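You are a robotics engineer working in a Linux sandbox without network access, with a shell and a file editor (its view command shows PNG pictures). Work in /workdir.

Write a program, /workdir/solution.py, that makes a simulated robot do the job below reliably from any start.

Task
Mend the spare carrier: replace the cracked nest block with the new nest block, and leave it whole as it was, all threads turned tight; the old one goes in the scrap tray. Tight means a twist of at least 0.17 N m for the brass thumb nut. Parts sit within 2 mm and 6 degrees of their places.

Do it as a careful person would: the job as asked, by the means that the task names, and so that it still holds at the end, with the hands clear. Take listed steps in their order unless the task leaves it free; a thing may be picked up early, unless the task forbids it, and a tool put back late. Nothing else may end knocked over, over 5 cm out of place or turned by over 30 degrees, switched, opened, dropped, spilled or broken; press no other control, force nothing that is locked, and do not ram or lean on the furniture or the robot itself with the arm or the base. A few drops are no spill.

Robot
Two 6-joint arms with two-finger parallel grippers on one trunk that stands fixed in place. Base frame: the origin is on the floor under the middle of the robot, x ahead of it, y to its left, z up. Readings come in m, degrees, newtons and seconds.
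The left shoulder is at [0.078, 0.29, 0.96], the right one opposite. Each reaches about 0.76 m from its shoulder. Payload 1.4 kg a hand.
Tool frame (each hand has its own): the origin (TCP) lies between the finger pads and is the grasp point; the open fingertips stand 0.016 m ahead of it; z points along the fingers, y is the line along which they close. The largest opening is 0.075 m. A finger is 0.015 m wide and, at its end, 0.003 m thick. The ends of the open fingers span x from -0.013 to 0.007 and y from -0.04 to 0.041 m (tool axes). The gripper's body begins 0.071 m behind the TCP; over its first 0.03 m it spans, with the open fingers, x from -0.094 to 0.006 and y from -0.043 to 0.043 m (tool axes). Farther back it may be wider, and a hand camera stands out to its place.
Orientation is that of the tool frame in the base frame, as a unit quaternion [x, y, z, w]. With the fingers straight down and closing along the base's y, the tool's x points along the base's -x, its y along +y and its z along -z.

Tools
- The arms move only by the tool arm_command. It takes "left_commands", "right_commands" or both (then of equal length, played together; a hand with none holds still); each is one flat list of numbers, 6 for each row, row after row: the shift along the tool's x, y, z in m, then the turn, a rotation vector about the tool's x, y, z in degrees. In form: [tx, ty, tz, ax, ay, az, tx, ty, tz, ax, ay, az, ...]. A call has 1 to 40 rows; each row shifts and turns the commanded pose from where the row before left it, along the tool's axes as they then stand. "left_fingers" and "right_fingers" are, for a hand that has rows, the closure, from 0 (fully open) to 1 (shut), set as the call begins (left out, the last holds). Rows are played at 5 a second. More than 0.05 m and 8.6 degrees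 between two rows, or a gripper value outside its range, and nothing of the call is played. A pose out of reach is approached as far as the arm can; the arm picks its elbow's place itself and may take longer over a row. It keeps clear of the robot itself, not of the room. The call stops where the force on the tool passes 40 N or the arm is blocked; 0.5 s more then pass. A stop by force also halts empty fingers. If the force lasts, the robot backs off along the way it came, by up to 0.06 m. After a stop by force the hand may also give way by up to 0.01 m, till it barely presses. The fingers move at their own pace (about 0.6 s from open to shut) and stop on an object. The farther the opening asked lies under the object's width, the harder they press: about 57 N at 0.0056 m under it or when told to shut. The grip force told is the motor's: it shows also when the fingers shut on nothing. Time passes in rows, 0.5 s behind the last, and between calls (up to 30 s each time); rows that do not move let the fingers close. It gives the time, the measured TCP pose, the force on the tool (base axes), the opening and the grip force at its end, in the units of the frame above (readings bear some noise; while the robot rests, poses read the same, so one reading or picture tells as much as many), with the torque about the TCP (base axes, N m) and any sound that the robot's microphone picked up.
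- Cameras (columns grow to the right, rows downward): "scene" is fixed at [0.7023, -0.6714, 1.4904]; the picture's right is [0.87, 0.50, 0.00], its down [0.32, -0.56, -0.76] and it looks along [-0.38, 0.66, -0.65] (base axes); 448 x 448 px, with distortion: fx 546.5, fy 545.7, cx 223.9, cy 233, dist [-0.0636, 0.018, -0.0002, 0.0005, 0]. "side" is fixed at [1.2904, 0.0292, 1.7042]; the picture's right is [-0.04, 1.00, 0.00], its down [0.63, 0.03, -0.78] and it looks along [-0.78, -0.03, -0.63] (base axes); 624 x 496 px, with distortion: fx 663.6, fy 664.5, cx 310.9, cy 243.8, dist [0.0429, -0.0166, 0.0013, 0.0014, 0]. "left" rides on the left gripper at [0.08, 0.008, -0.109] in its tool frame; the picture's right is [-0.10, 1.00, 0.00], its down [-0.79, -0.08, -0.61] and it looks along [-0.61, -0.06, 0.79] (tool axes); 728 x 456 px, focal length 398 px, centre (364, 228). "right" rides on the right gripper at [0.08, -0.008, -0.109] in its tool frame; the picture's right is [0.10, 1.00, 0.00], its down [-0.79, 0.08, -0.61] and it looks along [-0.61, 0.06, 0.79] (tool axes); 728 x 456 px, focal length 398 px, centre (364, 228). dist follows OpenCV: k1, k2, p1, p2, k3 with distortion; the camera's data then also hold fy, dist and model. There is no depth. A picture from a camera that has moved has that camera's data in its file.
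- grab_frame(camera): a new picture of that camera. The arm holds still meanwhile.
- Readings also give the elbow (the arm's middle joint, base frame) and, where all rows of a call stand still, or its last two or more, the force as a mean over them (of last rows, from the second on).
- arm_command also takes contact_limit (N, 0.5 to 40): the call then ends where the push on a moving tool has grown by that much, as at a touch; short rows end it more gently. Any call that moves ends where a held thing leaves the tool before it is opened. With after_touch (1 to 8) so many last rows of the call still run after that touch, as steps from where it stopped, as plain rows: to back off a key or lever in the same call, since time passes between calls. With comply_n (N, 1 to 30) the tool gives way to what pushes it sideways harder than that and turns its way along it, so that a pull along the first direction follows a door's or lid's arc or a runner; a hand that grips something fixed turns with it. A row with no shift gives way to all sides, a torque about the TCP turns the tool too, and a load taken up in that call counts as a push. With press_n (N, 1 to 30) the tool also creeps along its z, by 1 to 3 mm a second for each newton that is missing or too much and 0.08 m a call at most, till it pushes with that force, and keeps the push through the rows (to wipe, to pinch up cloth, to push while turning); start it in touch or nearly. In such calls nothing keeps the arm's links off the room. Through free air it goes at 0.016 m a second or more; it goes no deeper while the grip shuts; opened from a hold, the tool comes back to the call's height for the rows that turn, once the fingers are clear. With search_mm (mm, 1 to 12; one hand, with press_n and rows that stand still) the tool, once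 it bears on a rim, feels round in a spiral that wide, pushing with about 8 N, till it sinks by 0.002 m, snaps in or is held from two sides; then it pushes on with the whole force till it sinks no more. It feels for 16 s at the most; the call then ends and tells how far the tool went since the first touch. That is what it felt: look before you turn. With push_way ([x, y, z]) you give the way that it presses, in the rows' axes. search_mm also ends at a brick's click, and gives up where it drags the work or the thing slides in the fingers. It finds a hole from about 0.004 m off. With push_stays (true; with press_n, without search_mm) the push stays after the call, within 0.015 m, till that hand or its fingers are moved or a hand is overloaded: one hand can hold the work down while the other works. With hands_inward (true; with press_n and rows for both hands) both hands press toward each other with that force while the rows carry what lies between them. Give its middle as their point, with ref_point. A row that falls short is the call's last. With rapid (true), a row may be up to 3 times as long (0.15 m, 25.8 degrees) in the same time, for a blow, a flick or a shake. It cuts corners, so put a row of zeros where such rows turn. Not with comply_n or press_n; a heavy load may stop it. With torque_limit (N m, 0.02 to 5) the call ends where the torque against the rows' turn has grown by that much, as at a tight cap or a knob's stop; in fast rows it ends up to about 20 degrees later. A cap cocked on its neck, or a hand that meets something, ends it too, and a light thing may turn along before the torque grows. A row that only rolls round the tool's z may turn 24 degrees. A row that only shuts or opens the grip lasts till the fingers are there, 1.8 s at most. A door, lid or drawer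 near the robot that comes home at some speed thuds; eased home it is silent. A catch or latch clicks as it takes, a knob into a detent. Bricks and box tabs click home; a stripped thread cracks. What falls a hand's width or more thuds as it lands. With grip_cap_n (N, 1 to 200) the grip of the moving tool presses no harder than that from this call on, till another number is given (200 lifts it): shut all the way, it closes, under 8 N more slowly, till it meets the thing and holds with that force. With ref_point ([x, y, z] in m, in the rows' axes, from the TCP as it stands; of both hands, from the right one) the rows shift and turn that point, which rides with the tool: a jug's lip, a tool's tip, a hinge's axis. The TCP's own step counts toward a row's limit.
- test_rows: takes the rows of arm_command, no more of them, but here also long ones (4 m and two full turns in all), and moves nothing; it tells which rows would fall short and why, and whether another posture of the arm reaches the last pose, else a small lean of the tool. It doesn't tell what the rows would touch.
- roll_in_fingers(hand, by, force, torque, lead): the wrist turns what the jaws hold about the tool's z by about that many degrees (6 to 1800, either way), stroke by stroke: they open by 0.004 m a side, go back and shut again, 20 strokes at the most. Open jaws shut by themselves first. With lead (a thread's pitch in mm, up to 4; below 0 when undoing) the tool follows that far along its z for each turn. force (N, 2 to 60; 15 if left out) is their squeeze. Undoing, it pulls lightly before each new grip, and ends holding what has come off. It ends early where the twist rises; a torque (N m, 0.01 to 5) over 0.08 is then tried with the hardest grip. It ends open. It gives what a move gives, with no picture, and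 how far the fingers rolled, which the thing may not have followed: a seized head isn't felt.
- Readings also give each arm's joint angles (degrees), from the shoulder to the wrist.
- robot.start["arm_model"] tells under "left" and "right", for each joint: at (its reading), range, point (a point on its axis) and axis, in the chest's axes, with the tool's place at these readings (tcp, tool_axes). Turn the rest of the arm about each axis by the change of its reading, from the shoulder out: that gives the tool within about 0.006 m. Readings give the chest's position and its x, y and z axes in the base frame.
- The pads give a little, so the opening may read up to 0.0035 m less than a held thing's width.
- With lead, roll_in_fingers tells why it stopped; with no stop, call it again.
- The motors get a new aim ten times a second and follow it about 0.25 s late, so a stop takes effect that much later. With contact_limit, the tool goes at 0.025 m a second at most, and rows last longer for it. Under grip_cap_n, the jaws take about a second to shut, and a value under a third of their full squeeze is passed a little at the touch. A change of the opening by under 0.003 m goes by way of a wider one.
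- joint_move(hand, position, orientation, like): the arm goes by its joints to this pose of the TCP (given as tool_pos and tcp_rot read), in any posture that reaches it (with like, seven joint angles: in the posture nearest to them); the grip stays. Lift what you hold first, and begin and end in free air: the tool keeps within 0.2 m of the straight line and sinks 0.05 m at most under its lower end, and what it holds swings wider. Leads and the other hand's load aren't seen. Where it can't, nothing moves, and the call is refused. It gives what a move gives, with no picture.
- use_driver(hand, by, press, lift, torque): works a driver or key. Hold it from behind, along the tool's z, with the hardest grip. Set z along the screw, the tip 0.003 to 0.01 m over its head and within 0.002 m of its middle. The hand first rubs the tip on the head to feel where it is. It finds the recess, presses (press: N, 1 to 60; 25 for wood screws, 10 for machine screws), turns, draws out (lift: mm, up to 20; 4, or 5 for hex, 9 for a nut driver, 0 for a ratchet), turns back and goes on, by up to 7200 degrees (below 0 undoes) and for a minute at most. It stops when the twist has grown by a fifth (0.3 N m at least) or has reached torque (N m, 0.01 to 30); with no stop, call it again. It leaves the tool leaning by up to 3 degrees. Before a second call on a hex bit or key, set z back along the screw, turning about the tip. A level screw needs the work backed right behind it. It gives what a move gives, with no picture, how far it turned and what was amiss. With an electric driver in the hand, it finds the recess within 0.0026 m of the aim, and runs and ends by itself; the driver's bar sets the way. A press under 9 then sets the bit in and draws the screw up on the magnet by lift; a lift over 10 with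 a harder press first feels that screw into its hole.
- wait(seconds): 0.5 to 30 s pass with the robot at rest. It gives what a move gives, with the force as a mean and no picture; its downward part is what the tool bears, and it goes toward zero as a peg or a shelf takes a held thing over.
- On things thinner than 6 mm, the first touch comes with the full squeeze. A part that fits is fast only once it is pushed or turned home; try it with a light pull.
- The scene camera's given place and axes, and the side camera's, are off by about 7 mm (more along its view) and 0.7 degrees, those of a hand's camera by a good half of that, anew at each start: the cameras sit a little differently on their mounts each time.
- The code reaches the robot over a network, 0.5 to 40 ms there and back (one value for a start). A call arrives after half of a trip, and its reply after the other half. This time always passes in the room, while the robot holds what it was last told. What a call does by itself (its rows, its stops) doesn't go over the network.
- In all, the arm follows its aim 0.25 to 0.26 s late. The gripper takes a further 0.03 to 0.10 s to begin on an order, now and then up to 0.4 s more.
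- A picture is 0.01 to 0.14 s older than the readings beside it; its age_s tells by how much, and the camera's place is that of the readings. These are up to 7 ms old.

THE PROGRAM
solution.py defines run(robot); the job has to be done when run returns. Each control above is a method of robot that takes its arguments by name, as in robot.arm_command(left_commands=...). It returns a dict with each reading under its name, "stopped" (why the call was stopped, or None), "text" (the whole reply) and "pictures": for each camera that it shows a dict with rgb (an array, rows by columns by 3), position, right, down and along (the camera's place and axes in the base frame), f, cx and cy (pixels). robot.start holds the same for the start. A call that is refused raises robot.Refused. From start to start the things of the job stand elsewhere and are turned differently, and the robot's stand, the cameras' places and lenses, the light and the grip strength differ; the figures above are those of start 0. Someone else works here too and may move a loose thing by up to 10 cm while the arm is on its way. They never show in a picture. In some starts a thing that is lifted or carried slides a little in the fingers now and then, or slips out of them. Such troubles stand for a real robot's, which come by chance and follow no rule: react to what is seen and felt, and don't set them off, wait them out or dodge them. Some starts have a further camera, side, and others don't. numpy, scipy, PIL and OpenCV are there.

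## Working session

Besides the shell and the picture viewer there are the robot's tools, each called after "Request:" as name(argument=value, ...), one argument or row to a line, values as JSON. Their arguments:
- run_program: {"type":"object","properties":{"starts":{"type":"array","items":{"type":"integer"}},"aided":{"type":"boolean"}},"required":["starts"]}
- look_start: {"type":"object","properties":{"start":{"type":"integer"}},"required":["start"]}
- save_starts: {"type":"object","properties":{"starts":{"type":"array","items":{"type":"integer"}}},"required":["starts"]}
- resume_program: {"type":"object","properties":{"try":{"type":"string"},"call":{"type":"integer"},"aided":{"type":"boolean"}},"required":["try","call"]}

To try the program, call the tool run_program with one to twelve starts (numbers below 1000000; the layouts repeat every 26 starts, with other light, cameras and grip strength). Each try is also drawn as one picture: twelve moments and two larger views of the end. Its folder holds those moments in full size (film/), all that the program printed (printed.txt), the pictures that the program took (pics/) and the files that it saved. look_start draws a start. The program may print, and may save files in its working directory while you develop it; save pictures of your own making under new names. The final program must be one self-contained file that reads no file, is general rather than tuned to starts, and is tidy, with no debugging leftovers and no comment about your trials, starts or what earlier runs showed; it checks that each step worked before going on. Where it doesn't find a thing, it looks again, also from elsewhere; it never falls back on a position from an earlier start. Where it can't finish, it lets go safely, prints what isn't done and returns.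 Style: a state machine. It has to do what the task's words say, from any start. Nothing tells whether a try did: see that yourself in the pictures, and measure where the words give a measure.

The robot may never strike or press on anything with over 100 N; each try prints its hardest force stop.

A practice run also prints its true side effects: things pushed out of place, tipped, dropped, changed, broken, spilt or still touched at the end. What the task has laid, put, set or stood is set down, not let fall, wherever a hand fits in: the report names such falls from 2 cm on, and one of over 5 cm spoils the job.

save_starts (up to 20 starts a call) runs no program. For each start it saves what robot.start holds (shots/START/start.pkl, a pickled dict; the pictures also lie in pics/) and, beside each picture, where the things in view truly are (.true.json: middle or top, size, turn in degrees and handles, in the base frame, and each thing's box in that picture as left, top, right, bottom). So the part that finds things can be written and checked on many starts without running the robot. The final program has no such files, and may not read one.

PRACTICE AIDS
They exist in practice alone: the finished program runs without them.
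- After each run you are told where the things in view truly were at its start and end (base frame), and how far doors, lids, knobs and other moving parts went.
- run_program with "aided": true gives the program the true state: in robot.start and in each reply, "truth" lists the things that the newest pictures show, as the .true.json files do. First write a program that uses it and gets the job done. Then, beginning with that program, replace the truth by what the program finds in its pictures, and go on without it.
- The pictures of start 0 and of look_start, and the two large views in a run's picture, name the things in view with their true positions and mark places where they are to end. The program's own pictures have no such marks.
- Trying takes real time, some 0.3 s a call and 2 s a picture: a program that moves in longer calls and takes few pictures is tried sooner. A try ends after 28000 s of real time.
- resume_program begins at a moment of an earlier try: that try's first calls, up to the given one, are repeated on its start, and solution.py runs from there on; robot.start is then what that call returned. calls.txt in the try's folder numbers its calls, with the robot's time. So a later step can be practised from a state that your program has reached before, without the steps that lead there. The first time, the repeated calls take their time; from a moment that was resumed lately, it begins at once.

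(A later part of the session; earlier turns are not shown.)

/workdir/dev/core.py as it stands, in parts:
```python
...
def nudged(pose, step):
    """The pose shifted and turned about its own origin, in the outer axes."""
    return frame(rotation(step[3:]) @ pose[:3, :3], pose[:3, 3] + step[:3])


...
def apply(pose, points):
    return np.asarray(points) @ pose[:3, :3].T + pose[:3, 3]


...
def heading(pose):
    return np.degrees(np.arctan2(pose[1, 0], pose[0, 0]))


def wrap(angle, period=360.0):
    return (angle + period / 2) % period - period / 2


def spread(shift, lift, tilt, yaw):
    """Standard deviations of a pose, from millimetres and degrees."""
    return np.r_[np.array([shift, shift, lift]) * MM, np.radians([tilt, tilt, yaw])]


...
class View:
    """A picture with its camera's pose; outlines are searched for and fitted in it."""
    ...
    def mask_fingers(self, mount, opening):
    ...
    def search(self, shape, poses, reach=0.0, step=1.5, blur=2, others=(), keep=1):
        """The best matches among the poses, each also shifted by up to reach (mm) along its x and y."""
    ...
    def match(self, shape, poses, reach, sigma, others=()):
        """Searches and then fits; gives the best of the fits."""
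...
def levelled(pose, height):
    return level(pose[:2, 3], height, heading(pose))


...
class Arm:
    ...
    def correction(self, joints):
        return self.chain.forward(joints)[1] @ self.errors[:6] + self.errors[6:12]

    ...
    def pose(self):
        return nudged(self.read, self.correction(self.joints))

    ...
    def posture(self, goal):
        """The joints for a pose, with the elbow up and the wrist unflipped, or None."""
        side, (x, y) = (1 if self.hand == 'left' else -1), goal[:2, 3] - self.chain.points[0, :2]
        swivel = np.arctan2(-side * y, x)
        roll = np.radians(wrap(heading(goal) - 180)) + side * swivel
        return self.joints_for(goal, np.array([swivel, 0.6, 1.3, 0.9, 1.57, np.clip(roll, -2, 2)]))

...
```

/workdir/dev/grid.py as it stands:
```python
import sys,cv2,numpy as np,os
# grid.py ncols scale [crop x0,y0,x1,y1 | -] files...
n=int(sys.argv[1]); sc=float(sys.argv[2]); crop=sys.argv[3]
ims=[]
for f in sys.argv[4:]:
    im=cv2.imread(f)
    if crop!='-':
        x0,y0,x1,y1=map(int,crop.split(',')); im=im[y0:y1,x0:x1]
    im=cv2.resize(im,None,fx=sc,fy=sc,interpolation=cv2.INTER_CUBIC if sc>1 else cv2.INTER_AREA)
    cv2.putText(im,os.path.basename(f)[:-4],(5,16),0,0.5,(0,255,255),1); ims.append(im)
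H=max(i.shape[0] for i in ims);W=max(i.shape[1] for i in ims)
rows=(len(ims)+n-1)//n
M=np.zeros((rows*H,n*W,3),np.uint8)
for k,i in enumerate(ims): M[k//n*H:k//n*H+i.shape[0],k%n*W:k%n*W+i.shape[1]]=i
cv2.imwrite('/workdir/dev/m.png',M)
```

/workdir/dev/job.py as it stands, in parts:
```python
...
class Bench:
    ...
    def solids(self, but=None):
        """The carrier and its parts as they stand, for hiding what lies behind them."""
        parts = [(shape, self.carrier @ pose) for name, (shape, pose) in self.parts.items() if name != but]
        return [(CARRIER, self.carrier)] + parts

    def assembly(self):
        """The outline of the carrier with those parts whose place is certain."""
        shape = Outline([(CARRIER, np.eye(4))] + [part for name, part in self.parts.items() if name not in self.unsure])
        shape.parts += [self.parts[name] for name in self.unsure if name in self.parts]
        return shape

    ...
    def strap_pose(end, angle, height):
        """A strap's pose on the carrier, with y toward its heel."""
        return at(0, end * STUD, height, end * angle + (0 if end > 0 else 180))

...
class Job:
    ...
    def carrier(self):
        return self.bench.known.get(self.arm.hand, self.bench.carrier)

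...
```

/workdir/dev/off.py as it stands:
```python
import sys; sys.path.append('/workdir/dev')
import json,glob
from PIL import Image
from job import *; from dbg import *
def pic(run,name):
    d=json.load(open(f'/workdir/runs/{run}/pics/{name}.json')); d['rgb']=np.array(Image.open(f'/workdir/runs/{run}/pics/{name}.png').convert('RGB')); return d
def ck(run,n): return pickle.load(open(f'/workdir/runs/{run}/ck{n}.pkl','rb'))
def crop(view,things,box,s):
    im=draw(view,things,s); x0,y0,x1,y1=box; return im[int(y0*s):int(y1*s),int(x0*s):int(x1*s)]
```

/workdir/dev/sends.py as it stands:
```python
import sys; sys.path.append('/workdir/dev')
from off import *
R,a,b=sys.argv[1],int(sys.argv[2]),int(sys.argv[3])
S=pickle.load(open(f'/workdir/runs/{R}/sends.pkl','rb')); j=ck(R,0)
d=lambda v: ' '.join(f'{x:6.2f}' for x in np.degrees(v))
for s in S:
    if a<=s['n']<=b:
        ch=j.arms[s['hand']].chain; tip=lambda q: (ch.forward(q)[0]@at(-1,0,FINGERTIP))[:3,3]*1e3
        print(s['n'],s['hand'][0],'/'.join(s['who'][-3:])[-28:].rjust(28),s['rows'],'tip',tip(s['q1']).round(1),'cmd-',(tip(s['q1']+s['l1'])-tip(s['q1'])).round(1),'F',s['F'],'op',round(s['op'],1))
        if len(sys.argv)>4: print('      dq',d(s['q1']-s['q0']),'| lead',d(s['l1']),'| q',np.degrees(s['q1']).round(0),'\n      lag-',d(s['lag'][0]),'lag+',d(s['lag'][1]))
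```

Request:
resume_program(
  try="016_start16",
  call=23,
)

```text
start 16: the program ran to its end; ended at 48 s after 8 calls; force stops 0; side effects: none; picture: runs/018_start16/film.png
truly, at the start (base frame, m): new nest block middle [0.566, 0.299, 0.814], turned 119.0 degrees; strap clamp middle [0.468, 0.112, 0.838], turned -90.0 degrees; strap clamp middle [0.468, 0.008, 0.838], turned -90.0 degrees; brass thumb nut middle [0.468, 0.112, 0.851], turned -90.0 degrees; brass thumb nut middle [0.468, 0.008, 0.851], turned -90.0 degrees; cracked nest block middle [0.468, 0.06, 0.836], turned -90.0 degrees; scrap tray top [0.468, -0.15, 0.804], turned -90.0 degrees; spare part tray middle [0.468, 0.265, 0.804], turned -90.0 degrees; scrap tray middle [0.468, -0.15, 0.816], turned -90.0 degrees; spare carrier middle [0.468, 0.06, 0.828], turned -90.0 degrees; timer dial middle [0.644, -0.03, 0.859], turned to -60.0 degrees (shut -60.0, open 60.0); start button middle [0.642, -0.125, 0.853], slid to -0.0 (shut 0.0, open 0.003); emergency stop button middle [0.66, 0.278, 0.881], slid to 0.0 (shut 0.0, open 0.007); feed button middle [0.644, 0.345, 0.855], slid to -0.0 (shut 0.0, open 0.003)
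truly, at the end (base frame, m): new nest block middle [0.566, 0.299, 0.814], turned 119.0 degrees; strap clamp middle [0.468, 0.112, 0.838], turned -90.0 degrees; strap clamp middle [0.468, 0.008, 0.838], turned -90.0 degrees; brass thumb nut middle [0.468, 0.112, 0.852], turned -13.0 degrees; brass thumb nut middle [0.468, 0.008, 0.851], turned -90.0 degrees; cracked nest block middle [0.468, 0.06, 0.836], turned -90.0 degrees; scrap tray top [0.468, -0.15, 0.804], turned -90.0 degrees; spare carrier middle [0.468, 0.06, 0.828], turned -90.0 degrees; spare part tray middle [0.468, 0.265, 0.804], turned -90.0 degrees; timer dial middle [0.644, -0.03, 0.859], turned to -60.0 degrees (shut -60.0, open 60.0); red reject box middle [0.684, 0.075, 0.817], turned -93.0 degrees; green pass box middle [0.68, 0.175, 0.817], turned -88.0 degrees; emergency stop button middle [0.66, 0.278, 0.881], slid to 0.0 (shut 0.0, open 0.007); scrap tray middle [0.468, -0.15, 0.816], turned -90.0 degrees; start button middle [0.642, -0.125, 0.853], slid to -0.0 (shut 0.0, open 0.003); feed button middle [0.644, 0.345, 0.855], slid to -0.0 (shut 0.0, open 0.003)
truly, parts that move: timer dial turns from -60 (shut) to 60 (open) degrees: -60 at the start, -60 to -60 on the way, -60 at the end; start button slides from 0 (shut) to 3 (open) mm: -0 at the start, -0 to -0 on the way, -0 at the end; emergency stop button slides from 0 (shut) to 7 (open) mm: 0 at the start, 0 to 0 on the way, 0 at the end; feed button slides from 0 (shut) to 3 (open) mm: -0 at the start, -0 to -0 on the way, -0 at the end
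, 98.8, 107.8]', "left joints allow a turn about the tool's z of: [230.0, 0.0]"] None
['clock: 43.0', 'left_tool_pos: [0.4685, 0.0953, 0.9225]', 'left_tcp_rot: [-0.667, 0.741, 0.045, 0.061]', 'left_opening: 0.0388', 'left_joint angles: [24.5, 42.6, 0.0, 58.1, 81.2, 98.6, 108.7]', "left joints allow a turn about the tool's z of: [30.0, 0.0]"] None
['clock: 43.7', 'left_tool_pos: [0.4669, 0.0964, 0.9226]', 'left_tcp_rot: [-0.684, 0.726, 0.05, 0.059]', 'left_opening: 0.0388', 'left_joint angles: [24.6, 42.6, 0.0, 58.1, 82.0, 98.5, 111.3]', "left joints allow a turn about the tool's z of: [30.0, 0.0]"] None
['clock: 44.5', 'left_tool_pos: [0.4664, 0.0972, 0.9192]', 'left_tcp_rot: [-0.702, 0.707, 0.055, 0.059]', 'left_opening: 0.0388', 'left_joint angles: [24.6, 42.6, 0.0, 59.0, 82.0, 98.5, 114.5]', "left joints allow a turn about the tool's z of: [30.0, 0.0]"] None
['clock: 45.2', 'left_tool_pos: [0.4663, 0.0977, 0.9165]', 'left_tcp_rot: [0.716, -0.693, -0.056, -0.058]', 'left_opening: 0.0388', 'left_joint angles: [24.6, 42.5, 0.0, 59.6, 81.8, 98.4, 116.8]', "left joints allow a turn about the tool's z of: [30.0, 0.0]"] None
['clock: 45.9', 'left_tool_pos: [0.4665, 0.0976, 0.9165]', 'left_tcp_rot: [0.718, -0.691, -0.056, -0.057]', 'left_opening: 0.0388', 'left_joint angles: [24.6, 42.5, 0.0, 59.6, 81.8, 98.4, 117.1]', 'left hand out of reach, approached as far as the arm can: row 1 (row 1: joint 6 at its end (1 is at the shoulder); short by 0.002 m and 4.0 degrees)', "left joints allow a turn about the tool's z of: [30.0, 0.0]"] None
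['clock: 46.7', 'left_tool_pos: [0.4666, 0.0979, 0.9154]', 'left_tcp_rot: [0.719, -0.691, -0.057, -0.058]', 'left_opening: 0.0388', 'left_joint angles: [24.6, 42.5, 0.0, 59.9, 81.6, 98.4, 117.1]', "left joints allow a turn about the tool's z of: [30.0, 0.0]"] None
['clock: 47.6', 'left_tool_pos: [0.4686, 0.095, 0.9296]', 'left_tcp_rot: [-0.632, 0.771, 0.044, 0.058]', 'left_opening: 0.0388', 'left_joint angles: [24.3, 43.7, 0.0, 54.6, 83.3, 98.3, 103.2]', "left joints allow a turn about the tool's z of: [20.0, -10.0]"] None
['stopped', 'text', 'clock', 'left_tool_pos', 'left_tcp_rot', 'left_contact_force', 'left_moment', 'left_opening', 'left_finger_force', 'left_joint angles', 'left_elbow', 'right_tool_pos', 'right_tcp_rot', 'right_contact_force', 'right_moment', 'right_opening', 'right_finger_force', 'right_joint angles', 'right_elbow', "left joints allow a turn about the tool's z of", 'chest position', 'chest axes', 'pictures']
```

```bash
cd /workdir; cat runs/018_start16/printed.txt; ls runs/018_start16
```

```text
['clock: 41.9', 'left_tool_pos: [0.4644, 0.1053, 0.8657]', 'left_tcp_rot: [-0.666, 0.741, 0.054, 0.06]', 'left_opening: 0.0388', 'left_joint angles: [23.7, 42.6, 0.0, 71.1, 69.1, 98.8, 107.8]', "left joints allow a turn about the tool's z of: [230.0, 0.0]"] None
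['clock: 43.0', 'left_tool_pos: [0.4685, 0.0953, 0.9225]', 'left_tcp_rot: [-0.667, 0.741, 0.045, 0.061]', 'left_opening: 0.0388', 'left_joint angles: [24.5, 42.6, 0.0, 58.1, 81.2, 98.6, 108.7]', "left joints allow a turn about the tool's z of: [30.0, 0.0]"] None
['clock: 43.7', 'left_tool_pos: [0.4669, 0.0964, 0.9226]', 'left_tcp_rot: [-0.684, 0.726, 0.05, 0.059]', 'left_opening: 0.0388', 'left_joint angles: [24.6, 42.6, 0.0, 58.1, 82.0, 98.5, 111.3]', "left joints allow a turn about the tool's z of: [30.0, 0.0]"] None
['clock: 44.5', 'left_tool_pos: [0.4664, 0.0972, 0.9192]', 'left_tcp_rot: [-0.702, 0.707, 0.055, 0.059]', 'left_opening: 0.0388', 'left_joint angles: [24.6, 42.6, 0.0, 59.0, 82.0, 98.5, 114.5]', "left joints allow a turn about the tool's z of: [30.0, 0.0]"] None
['clock: 45.2', 'left_tool_pos: [0.4663, 0.0977, 0.9165]', 'left_tcp_rot: [0.716, -0.693, -0.056, -0.058]', 'left_opening: 0.0388', 'left_joint angles: [24.6, 42.5, 0.0, 59.6, 81.8, 98.4, 116.8]', "left joints allow a turn about the tool's z of: [30.0, 0.0]"] None
['clock: 45.9', 'left_tool_pos: [0.4665, 0.0976, 0.9165]', 'left_tcp_rot: [0.718, -0.691, -0.056, -0.057]', 'left_opening: 0.0388', 'left_joint angles: [24.6, 42.5, 0.0, 59.6, 81.8, 98.4, 117.1]', 'left hand out of reach, approached as far as the arm can: row 1 (row 1: joint 6 at its end (1 is at the shoulder); short by 0.002 m and 4.0 degrees)', "left joints allow a turn about the tool's z of: [30.0, 0.0]"] None
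['clock: 46.7', 'left_tool_pos: [0.4666, 0.0979, 0.9154]', 'left_tcp_rot: [0.719, -0.691, -0.057, -0.058]', 'left_opening: 0.0388', 'left_joint angles: [24.6, 42.5, 0.0, 59.9, 81.6, 98.4, 117.1]', "left joints allow a turn about the tool's z of: [30.0, 0.0]"] None
['clock: 47.6', 'left_tool_pos: [0.4686, 0.095, 0.9296]', 'left_tcp_rot: [-0.632, 0.771, 0.044, 0.058]', 'left_opening: 0.0388', 'left_joint angles: [24.3, 43.7, 0.0, 54.6, 83.3, 98.3, 103.2]', "left joints allow a turn about the tool's z of: [20.0, -10.0]"] None
['stopped', 'text', 'clock', 'left_tool_pos', 'left_tcp_rot', 'left_contact_force', 'left_moment', 'left_opening', 'left_finger_force', 'left_joint angles', 'left_elbow', 'right_tool_pos', 'right_tcp_rot', 'right_contact_force', 'right_moment', 'right_opening', 'right_finger_force', 'right_joint angles', 'right_elbow', "left joints allow a turn about the tool's z of", 'chest position', 'chest axes', 'pictures']
calls.txt
film
film.png
printed.txt
solution.py
```

```bash
cd /workdir; python3 dev/grid.py 2 2 190,40,560,300 runs/016_start16/v0084.jpg runs/016_start16/v0091.jpg runs/016_start16/v0108.jpg runs/016_start16/v0110.jpg runs/016_start2/v0503.jpg runs/016_start2/v0520.jpg
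```

```text
(no output)
```

View /workdir/dev/m.png

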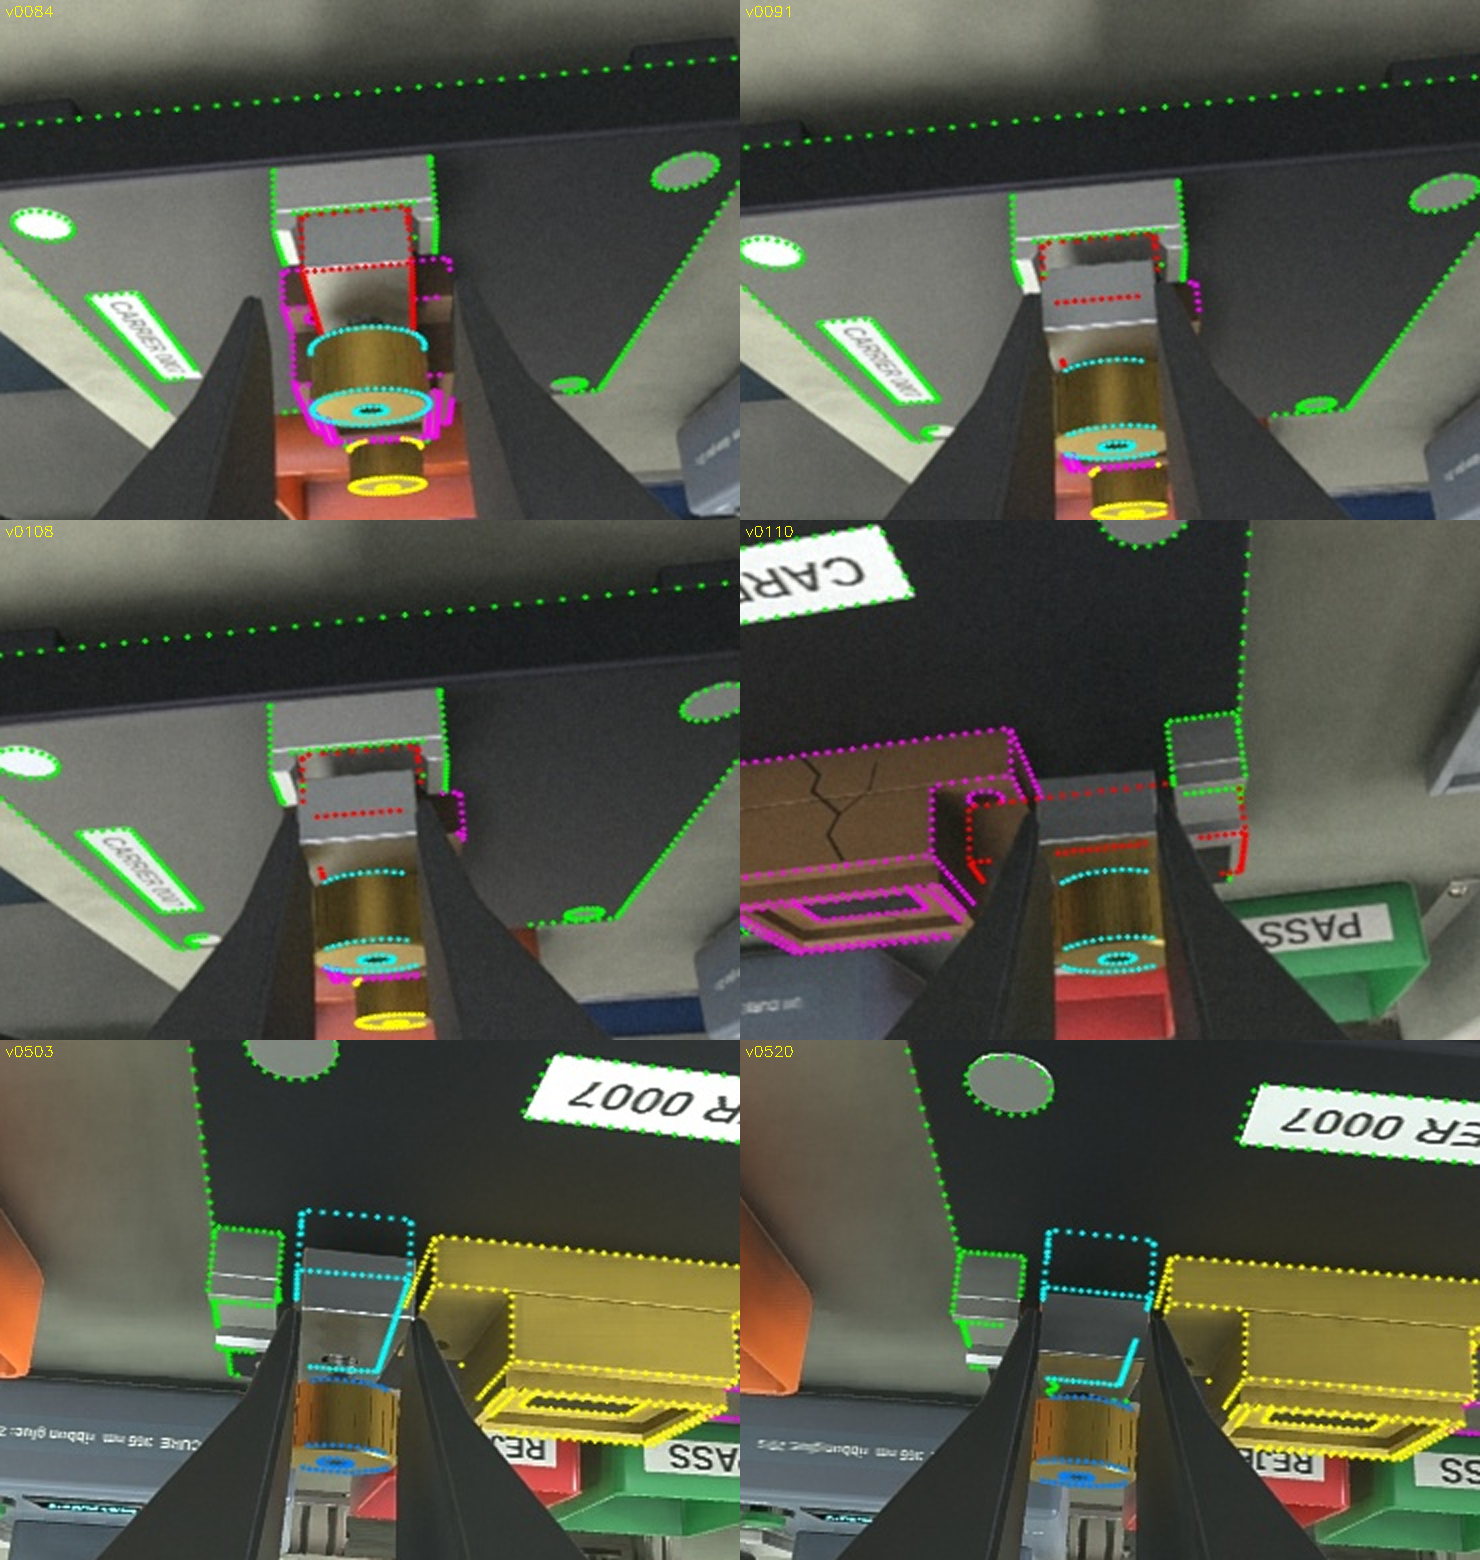

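```bash
cd /workdir/dev; cat >> off.py <<'EOF'
import re,os
def names(run):
    calls=[int(l.split()[0]) for l in open(f'/workdir/runs/{run}/calls.txt') if 'grab_frame' in l]
    files=sorted([f[:-4] for f in os.listdir(f'/workdir/runs/{run}/pics') if f.endswith('.png') and not f.startswith('000')],key=lambda f:int(f.split('_')[0]))
    return dict(zip(calls[-len(files):],files))
def cks(run): return sorted(int(f[2:-4]) for f in os.listdir(f'/workdir/runs/{run}') if f.startswith('ck'))
def replay_view(run,n,op):
    """job state of the checkpoint before n, and the view of call n with the carrier fitted"""
    name=names(run)[n]; hand=name.split('_')[1]; K=cks(run); j=ck(run,max(k for k in K if k<n)); j2=ck(run,min([k for k in K if k>=n]+[K[-1]]))
    arm=j2.arms[hand]; b=j.bench; v=View(pic(run,name)); read=v.pose@inv(arm.nominal_mount)
    q=arm.posture(read); v.pose=nudged(read,arm.correction(q))@arm.mount; v.mask_fingers(arm.mount,op)
    b.parts={k:({'s':STRAP,'n':NUT}[k[0][0]] if k!='block' else BLOCK,p[1]) for k,p in b.parts.items()}
    b.unsure|={('strap',1),('strap',-1)}
    C=j2.bench.known.get(hand,j2.bench.carrier)
    P,sh,c=v.match(b.assembly(),[C@at(z=z,yaw=y) for y in range(-6,7,3) for z in (-8,0,8)],30,spread(20,15,4,5))
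    b.carrier=levelled(P,PLATE); v.pose=b.carrier@inv(P)@v.pose
    return j,v,(round(sh,2),c)
EOF
cat > t.py <<'EOF'
from off import *
ims=[]
for R in ('015_start1','016_start2','016_start16','016_start3'):
    end=None
    for l in open(f'/workdir/runs/{R}/printed.txt'):
        m=re.match(r'== (\w+) end (-?1)',l)
        if m: state,end=m[1],int(m[2])
        m=re.match(r'\s+\[(\d+)\] see .*tip \[(.*?)\].* op (19\.\d|18\.\d)',l)
        if m:
            n=int(m[1]); tip=np.array(m[2].split(),float); j,v,q=replay_view(R,n,19.1); b=j.bench
            angle=np.degrees(np.arctan2(-tip[0],abs(tip[1])-52))
            others=b.solids(('strap',end))
            poses=[b.carrier@b.strap_pose(end,angle+a,h) for a in (-6,-3,0,3,6) for h in np.arange(0,18,0.7)]
            fits=[v.fit(STRAP,s,spread(0.4,1.5,1.5,3),(4,3,2,2),others) for s in v.search(STRAP,poses,blur=1,others=others,keep=4)]
            P,sh,c=max(fits,key=lambda f:f[1]*f[2]**.5)
            L=inv(b.carrier)@P; heel=apply(L,(0,0.026,0))[2]*1e3
            print(R,n,state,end,q,'tipz',tip[2],'ang',round(angle),'->',round(wrap(end*heading(L)-60,180)+60,1),'z',round(L[2,3]*1e3,1),'heel',round(heel,1),round(sh,2),c)
            ims.append(crop(v,[(STRAP,P)]+[],(270,110,460,270),1.3))
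while len(ims)%6: ims.append(ims[0]*0)
cv2.imwrite('m.png',np.vstack([np.hstack(ims[i:i+6]) for i in range(0,len(ims),6)]))
EOF
python3 t.py
```

```text
015_start1 81 swing_out 1 (0.87, 416) tipz 25.8 ang 3 -> 1.6 z 14.9 heel 15.0 0.96 25
015_start1 83 swing_out 1 (0.82, 533) tipz 24.3 ang 87 -> 85.3 z 13.3 heel 13.5 0.88 26
015_start1 164 swing_out -1 (0.94, 324) tipz 21.8 ang 2 -> -2.3 z 0.1 heel -0.1 0.42 62
015_start1 166 swing_out -1 (0.8, 483) tipz 21.2 ang 87 -> 83.7 z 15.1 heel 15.1 0.89 19
016_start2 87 swing_out 1 (0.91, 453) tipz 23.9 ang 1 -> 1.6 z 13.3 heel 13.4 1.0 22
016_start2 89 swing_out 1 (0.92, 464) tipz 25.3 ang 2 -> 2.9 z 15.4 heel 15.4 1.0 22
016_start2 91 swing_out 1 (0.82, 610) tipz 24.5 ang 88 -> 87.4 z 14.4 heel 14.4 0.95 22
016_start2 254 swing_out -1 (0.67, 484) tipz 25.6 ang 2 -> 1.0 z 2.2 heel 1.6 0.61 70
016_start2 256 swing_out -1 (0.69, 492) tipz 27.0 ang 2 -> 1.6 z 2.7 heel 2.8 0.6 75
016_start2 258 swing_out -1 (0.78, 604) tipz 25.0 ang 87 -> 86.2 z 12.7 heel 12.7 0.93 29
016_start2 359 swing_in 1 (0.81, 662) tipz 25.8 ang 86 -> 90.1 z 14.7 heel 14.9 0.87 23
016_start2 361 swing_in 1 (0.87, 480) tipz 23.0 ang 0 -> 1.7 z 12.8 heel 12.9 0.96 24
016_start2 501 swing_in -1 (0.74, 592) tipz 22.1 ang 91 -> 91.8 z 5.3 heel 5.8 0.95 59
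016_start2 503 swing_in -1 (0.76, 605) tipz 24.3 ang 91 -> 91.7 z 7.7 heel 8.0 0.98 52
016_start2 518 swing_in -1 (0.74, 575) tipz 19.9 ang 92 -> 93.5 z 8.9 heel 9.2 0.88 33
016_start2 520 swing_in -1 (0.78, 582) tipz 22.8 ang 92 -> 91.5 z 12.5 heel 12.5 0.91 22
016_start16 89 swing_out 1 (0.85, 472) tipz 25.1 ang 2 -> 1.8 z 14.8 heel 14.9 0.96 23
016_start16 91 swing_out 1 (0.84, 471) tipz 25.2 ang 2 -> 1.7 z 15.0 heel 15.2 0.96 23
016_start16 108 swing_out 1 (0.82, 473) tipz 25.1 ang 2 -> 1.7 z 14.7 heel 14.9 0.92 26
016_start16 110 swing_out 1 (0.76, 595) tipz 25.3 ang 89 -> 87.9 z 15.4 heel 15.6 0.76 25
016_start16 207 swing_out -1 (0.79, 470) tipz 22.7 ang 0 -> 0.3 z 10.4 heel 10.6 1.0 30
016_start16 209 swing_out -1 (0.8, 494) tipz 27.0 ang 2 -> 1.7 z 14.7 heel 14.9 0.93 29
016_start16 211 swing_out -1 (0.68, 625) tipz 25.6 ang 89 -> 87.2 z 13.6 heel 13.7 0.89 28
016_start16 356 swing_in 1 (0.77, 664) tipz 27.6 ang 91 -> 89.9 z 14.5 heel 14.7 0.93 28
016_start16 358 swing_in 1 (0.8, 513) tipz 25.2 ang -1 -> -0.1 z 12.3 heel 12.4 0.88 26
016_start16 457 swing_in -1 (0.79, 607) tipz 24.6 ang 85 -> 85.3 z 14.5 heel 14.5 1.0 22
016_start16 459 swing_in -1 (0.8, 491) tipz 25.9 ang -1 -> 0.5 z 15.3 heel 15.4 0.88 24
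016_start3 102 swing_out 1 (0.88, 470) tipz 24.5 ang -1 -> -1.0 z 10.4 heel 10.3 0.82 28
016_start3 104 swing_out 1 (0.89, 479) tipz 26.5 ang 2 -> 1.2 z 0.7 heel 0.2 0.65 68
016_start3 120 swing_out 1 (0.89, 477) tipz 25.1 ang 1 -> 1.6 z 13.3 heel 13.5 0.92 25
016_start3 122 swing_out 1 (0.88, 485) tipz 26.5 ang 3 -> 3.2 z 15.0 heel 15.0 1.0 25
016_start3 124 swing_out 1 (0.77, 655) tipz 25.8 ang 87 -> 86.4 z 14.5 heel 14.6 1.0 25
016_start3 231 swing_out -1 (0.82, 475) tipz 25.3 ang -4 -> -1.8 z 3.2 heel 3.1 0.66 47
016_start3 233 swing_out -1 (0.8, 628) tipz 25.2 ang 89 -> 88.3 z 15.2 heel 15.3 1.0 25
016_start3 372 swing_in 1 (0.74, 712) tipz 26.8 ang 94 -> 93.6 z 15.1 heel 15.2 1.0 26
016_start3 374 swing_in 1 (0.84, 528) tipz 26.6 ang 3 -> 3.8 z 15.4 heel 15.5 1.0 25
016_start3 566 swing_in -1 (0.81, 485) tipz 24.7 ang 88 -> 94.2 z 6.9 heel 7.0 0.23 70Traceback (most recent call last):
  File "/workdir/dev/t.py", line 10, in <module>
    n=int(m[1]); tip=np.array(m[2].split(),float); j,v,q=replay_view(R,n,19.1); b=j.bench
                                                         ~~~~~~~~~~~^^^^^^^^^^
  File "/workdir/dev/off.py", line 18, in replay_view
    name=names(run)[n]; hand=name.split('_')[1]; K=cks(run); j=ck(run,max(k for k in K if k<n)); j2=ck(run,min([k for k in K if k>=n]+[K[-1]]))
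         ~~~~~~~~~~^^^
KeyError: 568
```

View /workdir/dev/m.png

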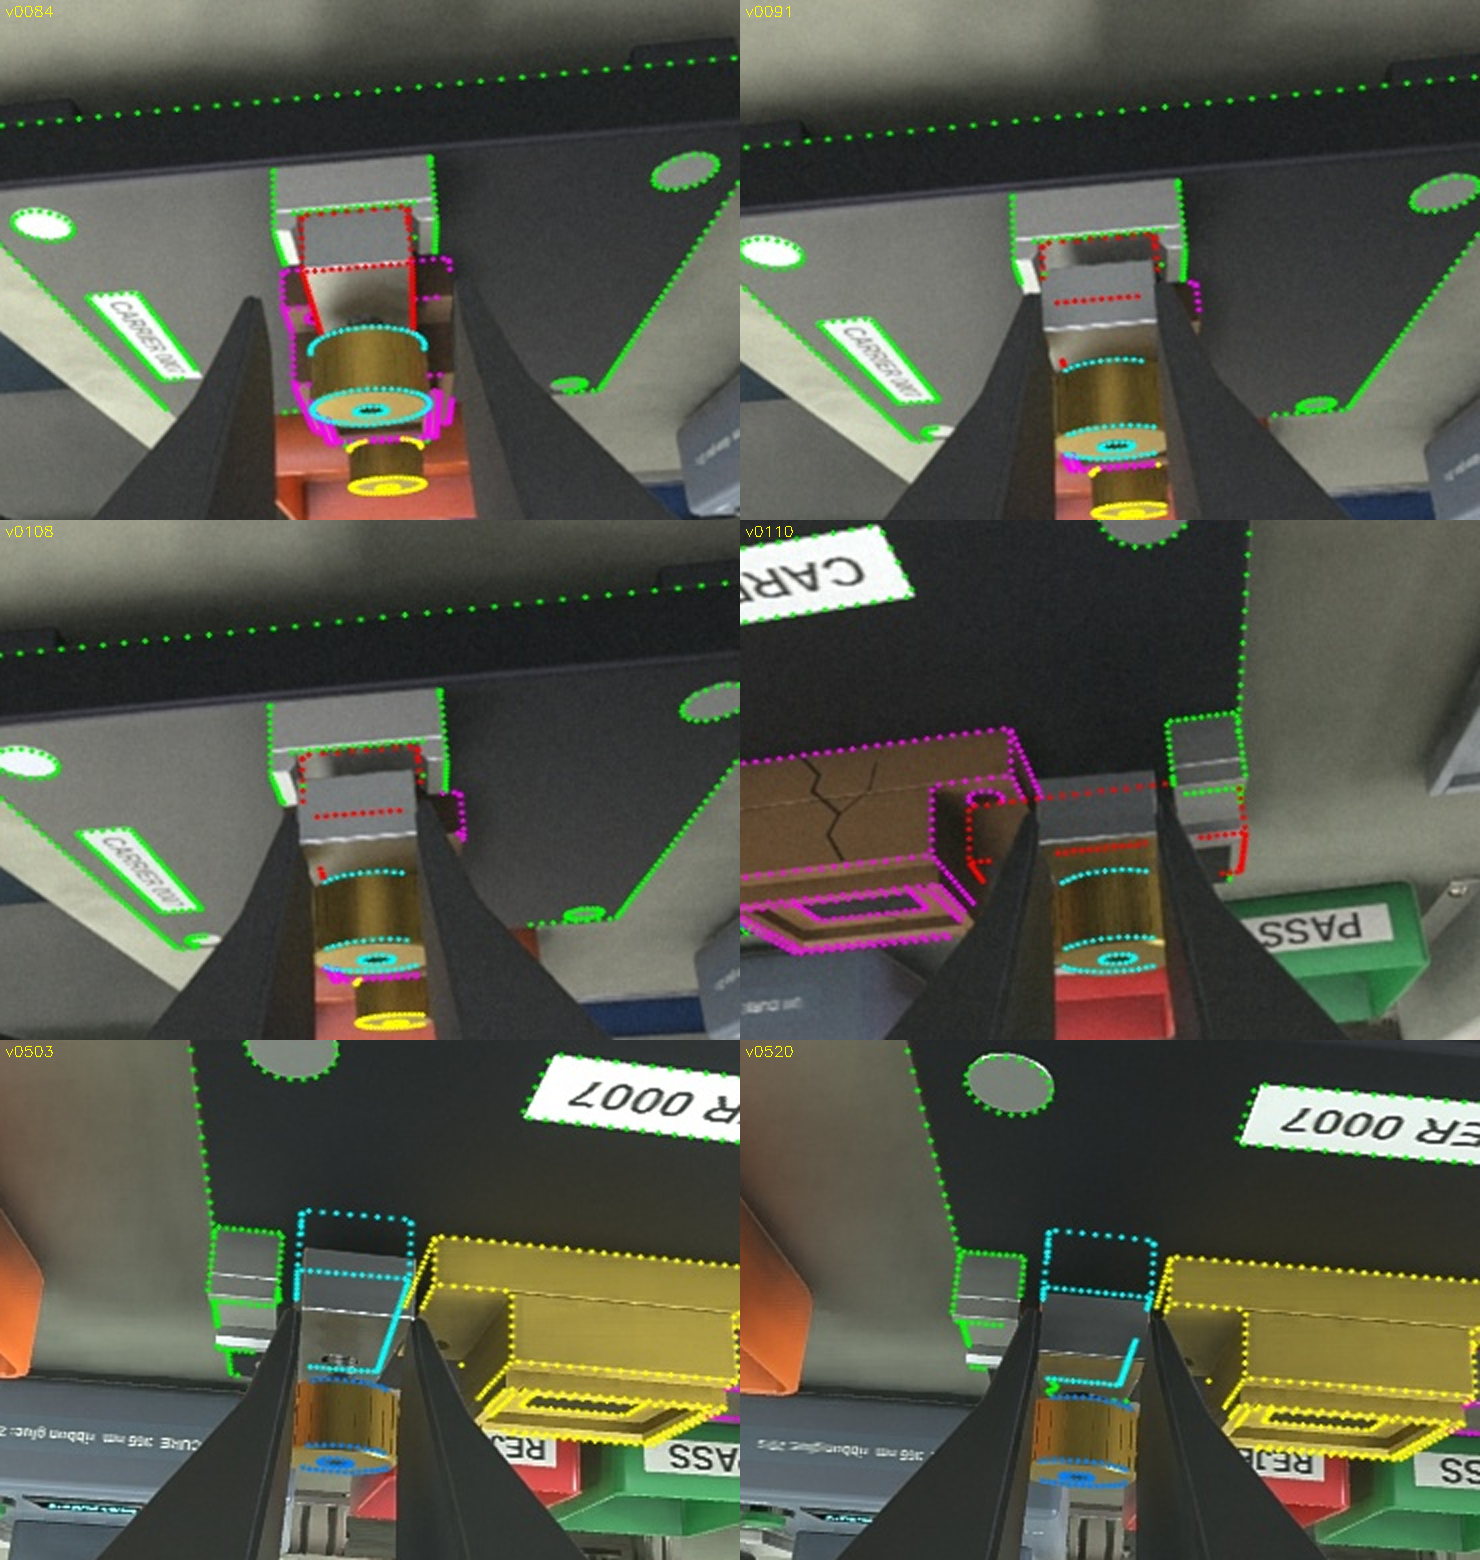

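```bash
cd /workdir; ls runs/016_start3/pics | wc -l; python3 dev/sends.py 016_start2 490 503 v; cut -c1-140 runs/016_start2/printed.txt | awk '/== swing_out end -1/{f=1} /== pick/{f=0} f'
```

```text
176
490 r          swing/travel/follow 15 tip [483.7  69.  873.1] cmd- [12.1 -2.4 -0.7] F [-7.4 -6.8 -1.9] op 32.9
      dq  86.07  43.55 -27.98 -41.78  24.61  47.92 | lead  -0.60   0.67  -0.26  -1.78   1.57   0.98 | q [ 45.  48.  63.  40. 112.  41.] 
      lag-  -0.30  -1.50  -0.56  -0.59  -0.82  -0.50 lag+   0.46   1.50   0.60   0.32   0.83   0.54
492 r        take_heel/move/follow 3 tip [486.9  62.8 849.5] cmd- [ 5.3 -1.8 13.8] F [ 7.6  8.4 -0.1] op 32.9
      dq  -0.46  -0.23   6.27  -6.76   0.94   1.43 | lead  -0.22  -2.02   1.44  -1.56   1.04   0.62 | q [ 45.  47.  69.  34. 113.  42.] 
      lag-  -0.30  -1.50  -0.56  -0.59  -0.82  -0.50 lag+   0.46   1.50   0.60   0.32   0.83   0.54
494 r        take_heel/move/follow 4 tip [492.5  57.6 835.4] cmd- [ 7.6  2.3 -4.4] F [-7.9 -7.7  0.5] op 32.9
      dq  -0.72   1.49   0.51  -1.69   0.10  -0.56 | lead  -0.23   1.40  -1.09  -1.25   0.33  -0.58 | q [ 44.  49.  69.  32. 113.  42.] 
      lag-  -0.30  -1.50  -0.56  -0.59  -0.82  -0.50 lag+   0.46   1.50   0.60   0.32   0.83   0.54
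495 r           take_heel/g/settle 1 tip [493.6  59.5 837.2] cmd- [4.7 7.9 1.3] F [-7.1 -7.9 -1.3] op 32.9
      dq   0.01  -0.06  -0.15  -0.28  -0.14   0.07 | lead  -0.08   0.81  -1.36  -0.82  -1.08  -0.29 | q [ 44.  49.  69.  32. 113.  42.] 
      lag-  -0.30  -1.50  -0.56  -0.59  -0.82  -0.50 lag+   0.46   1.50   0.60   0.32   0.83   0.54
496 r           take_heel/g/settle 1 tip [493.9  59.8 839.2] cmd- [5.3 9.  0.9] F [-6.  -4.4 -0.6] op 32.9
      dq   0.00  -0.02  -0.43   0.45   0.00   0.00 | lead  -0.07   0.77  -1.05  -1.49  -1.18  -0.23 | q [ 44.  49.  69.  32. 113.  42.] 
      lag-  -0.30  -1.50  -0.79  -0.71  -0.95  -0.50 lag+   0.46   1.50   0.60   0.32   0.83   0.54
497 r           take_heel/g/settle 1 tip [493.8  61.2 840.4] cmd- [6.3 9.1 0.9] F [-8.6 -8.3 -2.4] op 32.9
      dq   0.02   0.07  -0.42   0.31  -0.28  -0.03 | lead  -0.09   0.68  -0.71  -2.08  -1.01  -0.19 | q [ 44.  49.  68.  33. 113.  42.] 
      lag-  -0.30  -1.50  -0.92  -0.94  -1.06  -0.50 lag+   0.46   1.50   0.60   0.32   0.83   0.54
498 r           take_heel/g/settle 1 tip [498.5  66.2 845.4] cmd- [ 1.3  1.4 -5.7] F [-3.2 -2.4  0.6] op 32.9
      dq  -0.10  -0.10  -0.37  -1.15  -0.44  -0.07 | lead   0.03   0.78  -0.03  -0.85   0.04  -0.13 | q [ 44.  49.  68.  31. 112.  42.] 
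      lag-  -0.30  -1.50  -0.82  -1.10  -1.04  -0.50 lag+   0.46   1.50   0.60   0.32   0.83   0.54
499 r             take_heel/g/jaws 1 tip [498.4  66.1 845.3] cmd- [ 1.4  1.6 -5.6] F [-4.6 -3.9  1.6] op 19.2
      dq   0.03   0.05  -0.09   0.12   0.10   0.02 | lead   0.00   0.73   0.05  -0.97  -0.06  -0.14 | q [ 44.  49.  68.  31. 112.  42.] 
      lag-  -0.30  -1.50  -0.82  -0.98  -1.04  -0.50 lag+   0.46   1.50   0.60   0.32   0.83   0.54
500 r        lift_heel/move/follow 5 tip [495.5  66.6 853.5] cmd- [ 3.2  1.1 26.7] F [ 2.8  0.5 -5.5] op 19.2
      dq   0.29  -0.33  -1.56   2.53   0.16   0.01 | lead   0.26  -2.31  -0.94   1.14   1.23  -0.50 | q [ 44.  49.  66.  34. 112.  42.] 
      lag-  -0.30  -1.50  -0.82  -0.98  -1.04  -0.50 lag+   0.46   1.50   0.60   0.32   0.83   0.54
502 r        lift_heel/move/follow 3 tip [495.4  66.9 855.7] cmd- [ 0.9  3.  28.1] F [ 2.1 -1.2 -5.5] op 19.2
      dq   0.06   0.01  -0.55   0.64   0.11   0.05 | lead   0.53  -2.67  -0.57   0.94   1.12  -0.63 | q [ 44.  49.  66.  35. 113.  42.] 
      lag-  -0.30  -1.50  -0.82  -0.98  -1.04  -0.50 lag+   0.46   1.50   0.60   0.32   0.83   0.54
== swing_out end -1 brown call 238 clock 302 real 692
   [241] see right C [517.5  98.5] -2.6 tip [-83.7 -71.   78.3] F [-9.2 -7.5 -2.5] op 75.1
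   [244] see right C [513.6 103.4] -0.4 tip [  0.8 -86.5  42.9] F [-8.2 -4.  -2.1] op 32.9
   [244] strap -1 [0.2 9.9]
   [244] nut -1 rise 5.25
   [247] settle miss [-0.2  0.5  0.9  0.1  0.1 -0. ] F [5.  2.3 1.3]
   [248] see right C [513.2 104.2] -0.4 tip [  0.6 -82.   30.2] F [5.  2.3 1.3] op 32.9
   [251] settle miss [ 0.2  0.2  0.3  0.  -0.  -0.2] F [-1.4 -0.9 -0.1]
   [252] jaws 0 -> 19.2 tip [  0.7 -72.   21.6] F [-4.6 -3.1 -0.1]
   [254] see right C [513.8 104.1] -0.6 tip [ -0.7 -71.8  25.6] F [-2.   0.2 -2.9] op 19.2
   [256] see right C [514.1 103.6] -0.7 tip [ -0.7 -71.9  27. ] F [ 2.   0.4 -4.7] op 19.2
   [258] see right C [513.5 103.4] -0.7 tip [-19.9 -53.2  25. ] F [-6.7 -7.8 -2.1] op 19.2
   [259] settle miss [-0.5  0.8 -0.  -0.  -0.2 -0.1] F [ 0.9 -1.2  0.8]
   [260] settle miss [-0.9  0.1 -1.2  0.2 -0.1  0.2] F [1.  0.1 3.8]
   [263] see right C [514.  102.4] -1.2 tip [-21.5 -48.5  51. ] F [-8.9 -8.  -1.6] op 31.1
   [263] strap -1 [88.5  0.4]
```

```bash
cd /workdir; for s in 2 16 3; do echo "## $s"; grep "roll \|jaws 0 -> 2[23]\|^== tighten\|nut .* rise" runs/016_start$s/printed.txt | awk '/== tighten/{f=1} f' | awk '/roll/{printf "%s%s:%s ", ($5=="True"?"H":"f"),$3,$7; next} /jaws/{printf "| "; next} /rise/{printf "\n rise %s ",$5; next} {print "\n"$0}'; echo; done
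```

```text
## 2

== tighten end 1 yellow call 369 clock 448 real 996

 rise 5.66 | | | 
 rise 3.49 | | | 
 rise 2.03 | | | 
 rise 0.45 | 
 rise -0.02 f19:0.060 f8:0.090 f-4:0.080 f-15:0.050 f-26:0.070 f-38:0.080 f-49:0.050 f-60:0.030 | H19:0.090 H8:0.070 H-4:0.090 H-15:0.100 H-26:0.060 H-38:0.050 H-49:0.090 H-60:0.080 | H19:0.060 H8:0.080 H-4:0.140 H-15:0.100 H-26:0.130 H-38:0.230 H-49:0.160 H-60:0.290 | H19:0.380 
 rise -0.20 
 rise 5.22 
 rise 5.23 
## 16

== tighten end 1 yellow call 363 clock 464 real 1038

 rise 5.42 | | | 
 rise 4.02 | | | 
 rise 2.15 | | | 
 rise -0.19 f9:0.060 f-2:0.060 f-14:0.050 f-25:0.050 f-36:0.070 f-48:0.070 f-59:0.050 f-70:0.010 | H9:0.340 H-2:0.260 H-14:0.250 H-25:0.340 
 rise -0.35 
 rise 5.42 
== tighten end -1 yellow call 465 clock 614 real 1305

 rise 5.67 | | | 
 rise 3.89 | | | 
 rise 2.05 | | | 
 rise 0.06 f-1:0.070 f-12:0.060 f-24:0.080 f-35:0.070 f-46:0.060 f-58:0.060 f-69:0.070 f-80:0.050 | H-1:0.190 H-12:0.220 H-24:0.290 H-35:0.320 H-46:0.450 
 rise -0.33 
 rise -0.88 
 rise -0.36 
## 3

== tighten end 1 yellow call 382 clock 455 real 996

== tighten end 1 yellow call 391 clock 471 real 1018

 rise 5.55 | | | 
 rise 3.47 | | | 
 rise 2.27 | | | 
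 rise 1.12 | | 
 rise 0.19 f66:0.060 f55:0.120 f44:0.120 f32:0.090 f21:0.090 f10:0.080 f-1:0.110 f-12:0.090 | H66:0.190 H55:0.110 H44:0.170 H32:0.100 H21:0.140 H10:0.170 H-1:0.110 H-12:0.120 | H66:0.100 H55:0.120 H44:0.110 H32:0.130 H21:0.090 H10:0.120 H-1:0.130 H-12:0.180 | H66:0.230 H55:0.320 H44:0.450 H32:0.260 H21:0.300 H10:0.420 
 rise -0.46 
 rise 5.26 
== tighten end -1 yellow call 577 clock 687 real 1463

 rise 5.87 | | | 
 rise 3.56 | | | 
 rise 2.25 | | | 
 rise 0.80 | | 
 rise 0.96 | 
 rise -0.11 f51:0.060 f40:0.080 f29:0.070 f18:0.090 f6:0.040 f-5:0.070 f-16:0.100 f-28:0.150 | H51:0.080 H40:0.100 H29:0.120 H18:0.170 H6:0.260 H-5:0.360 H-16:0.360 
 rise -0.14 
 rise -0.24 
 rise -0.53 
```

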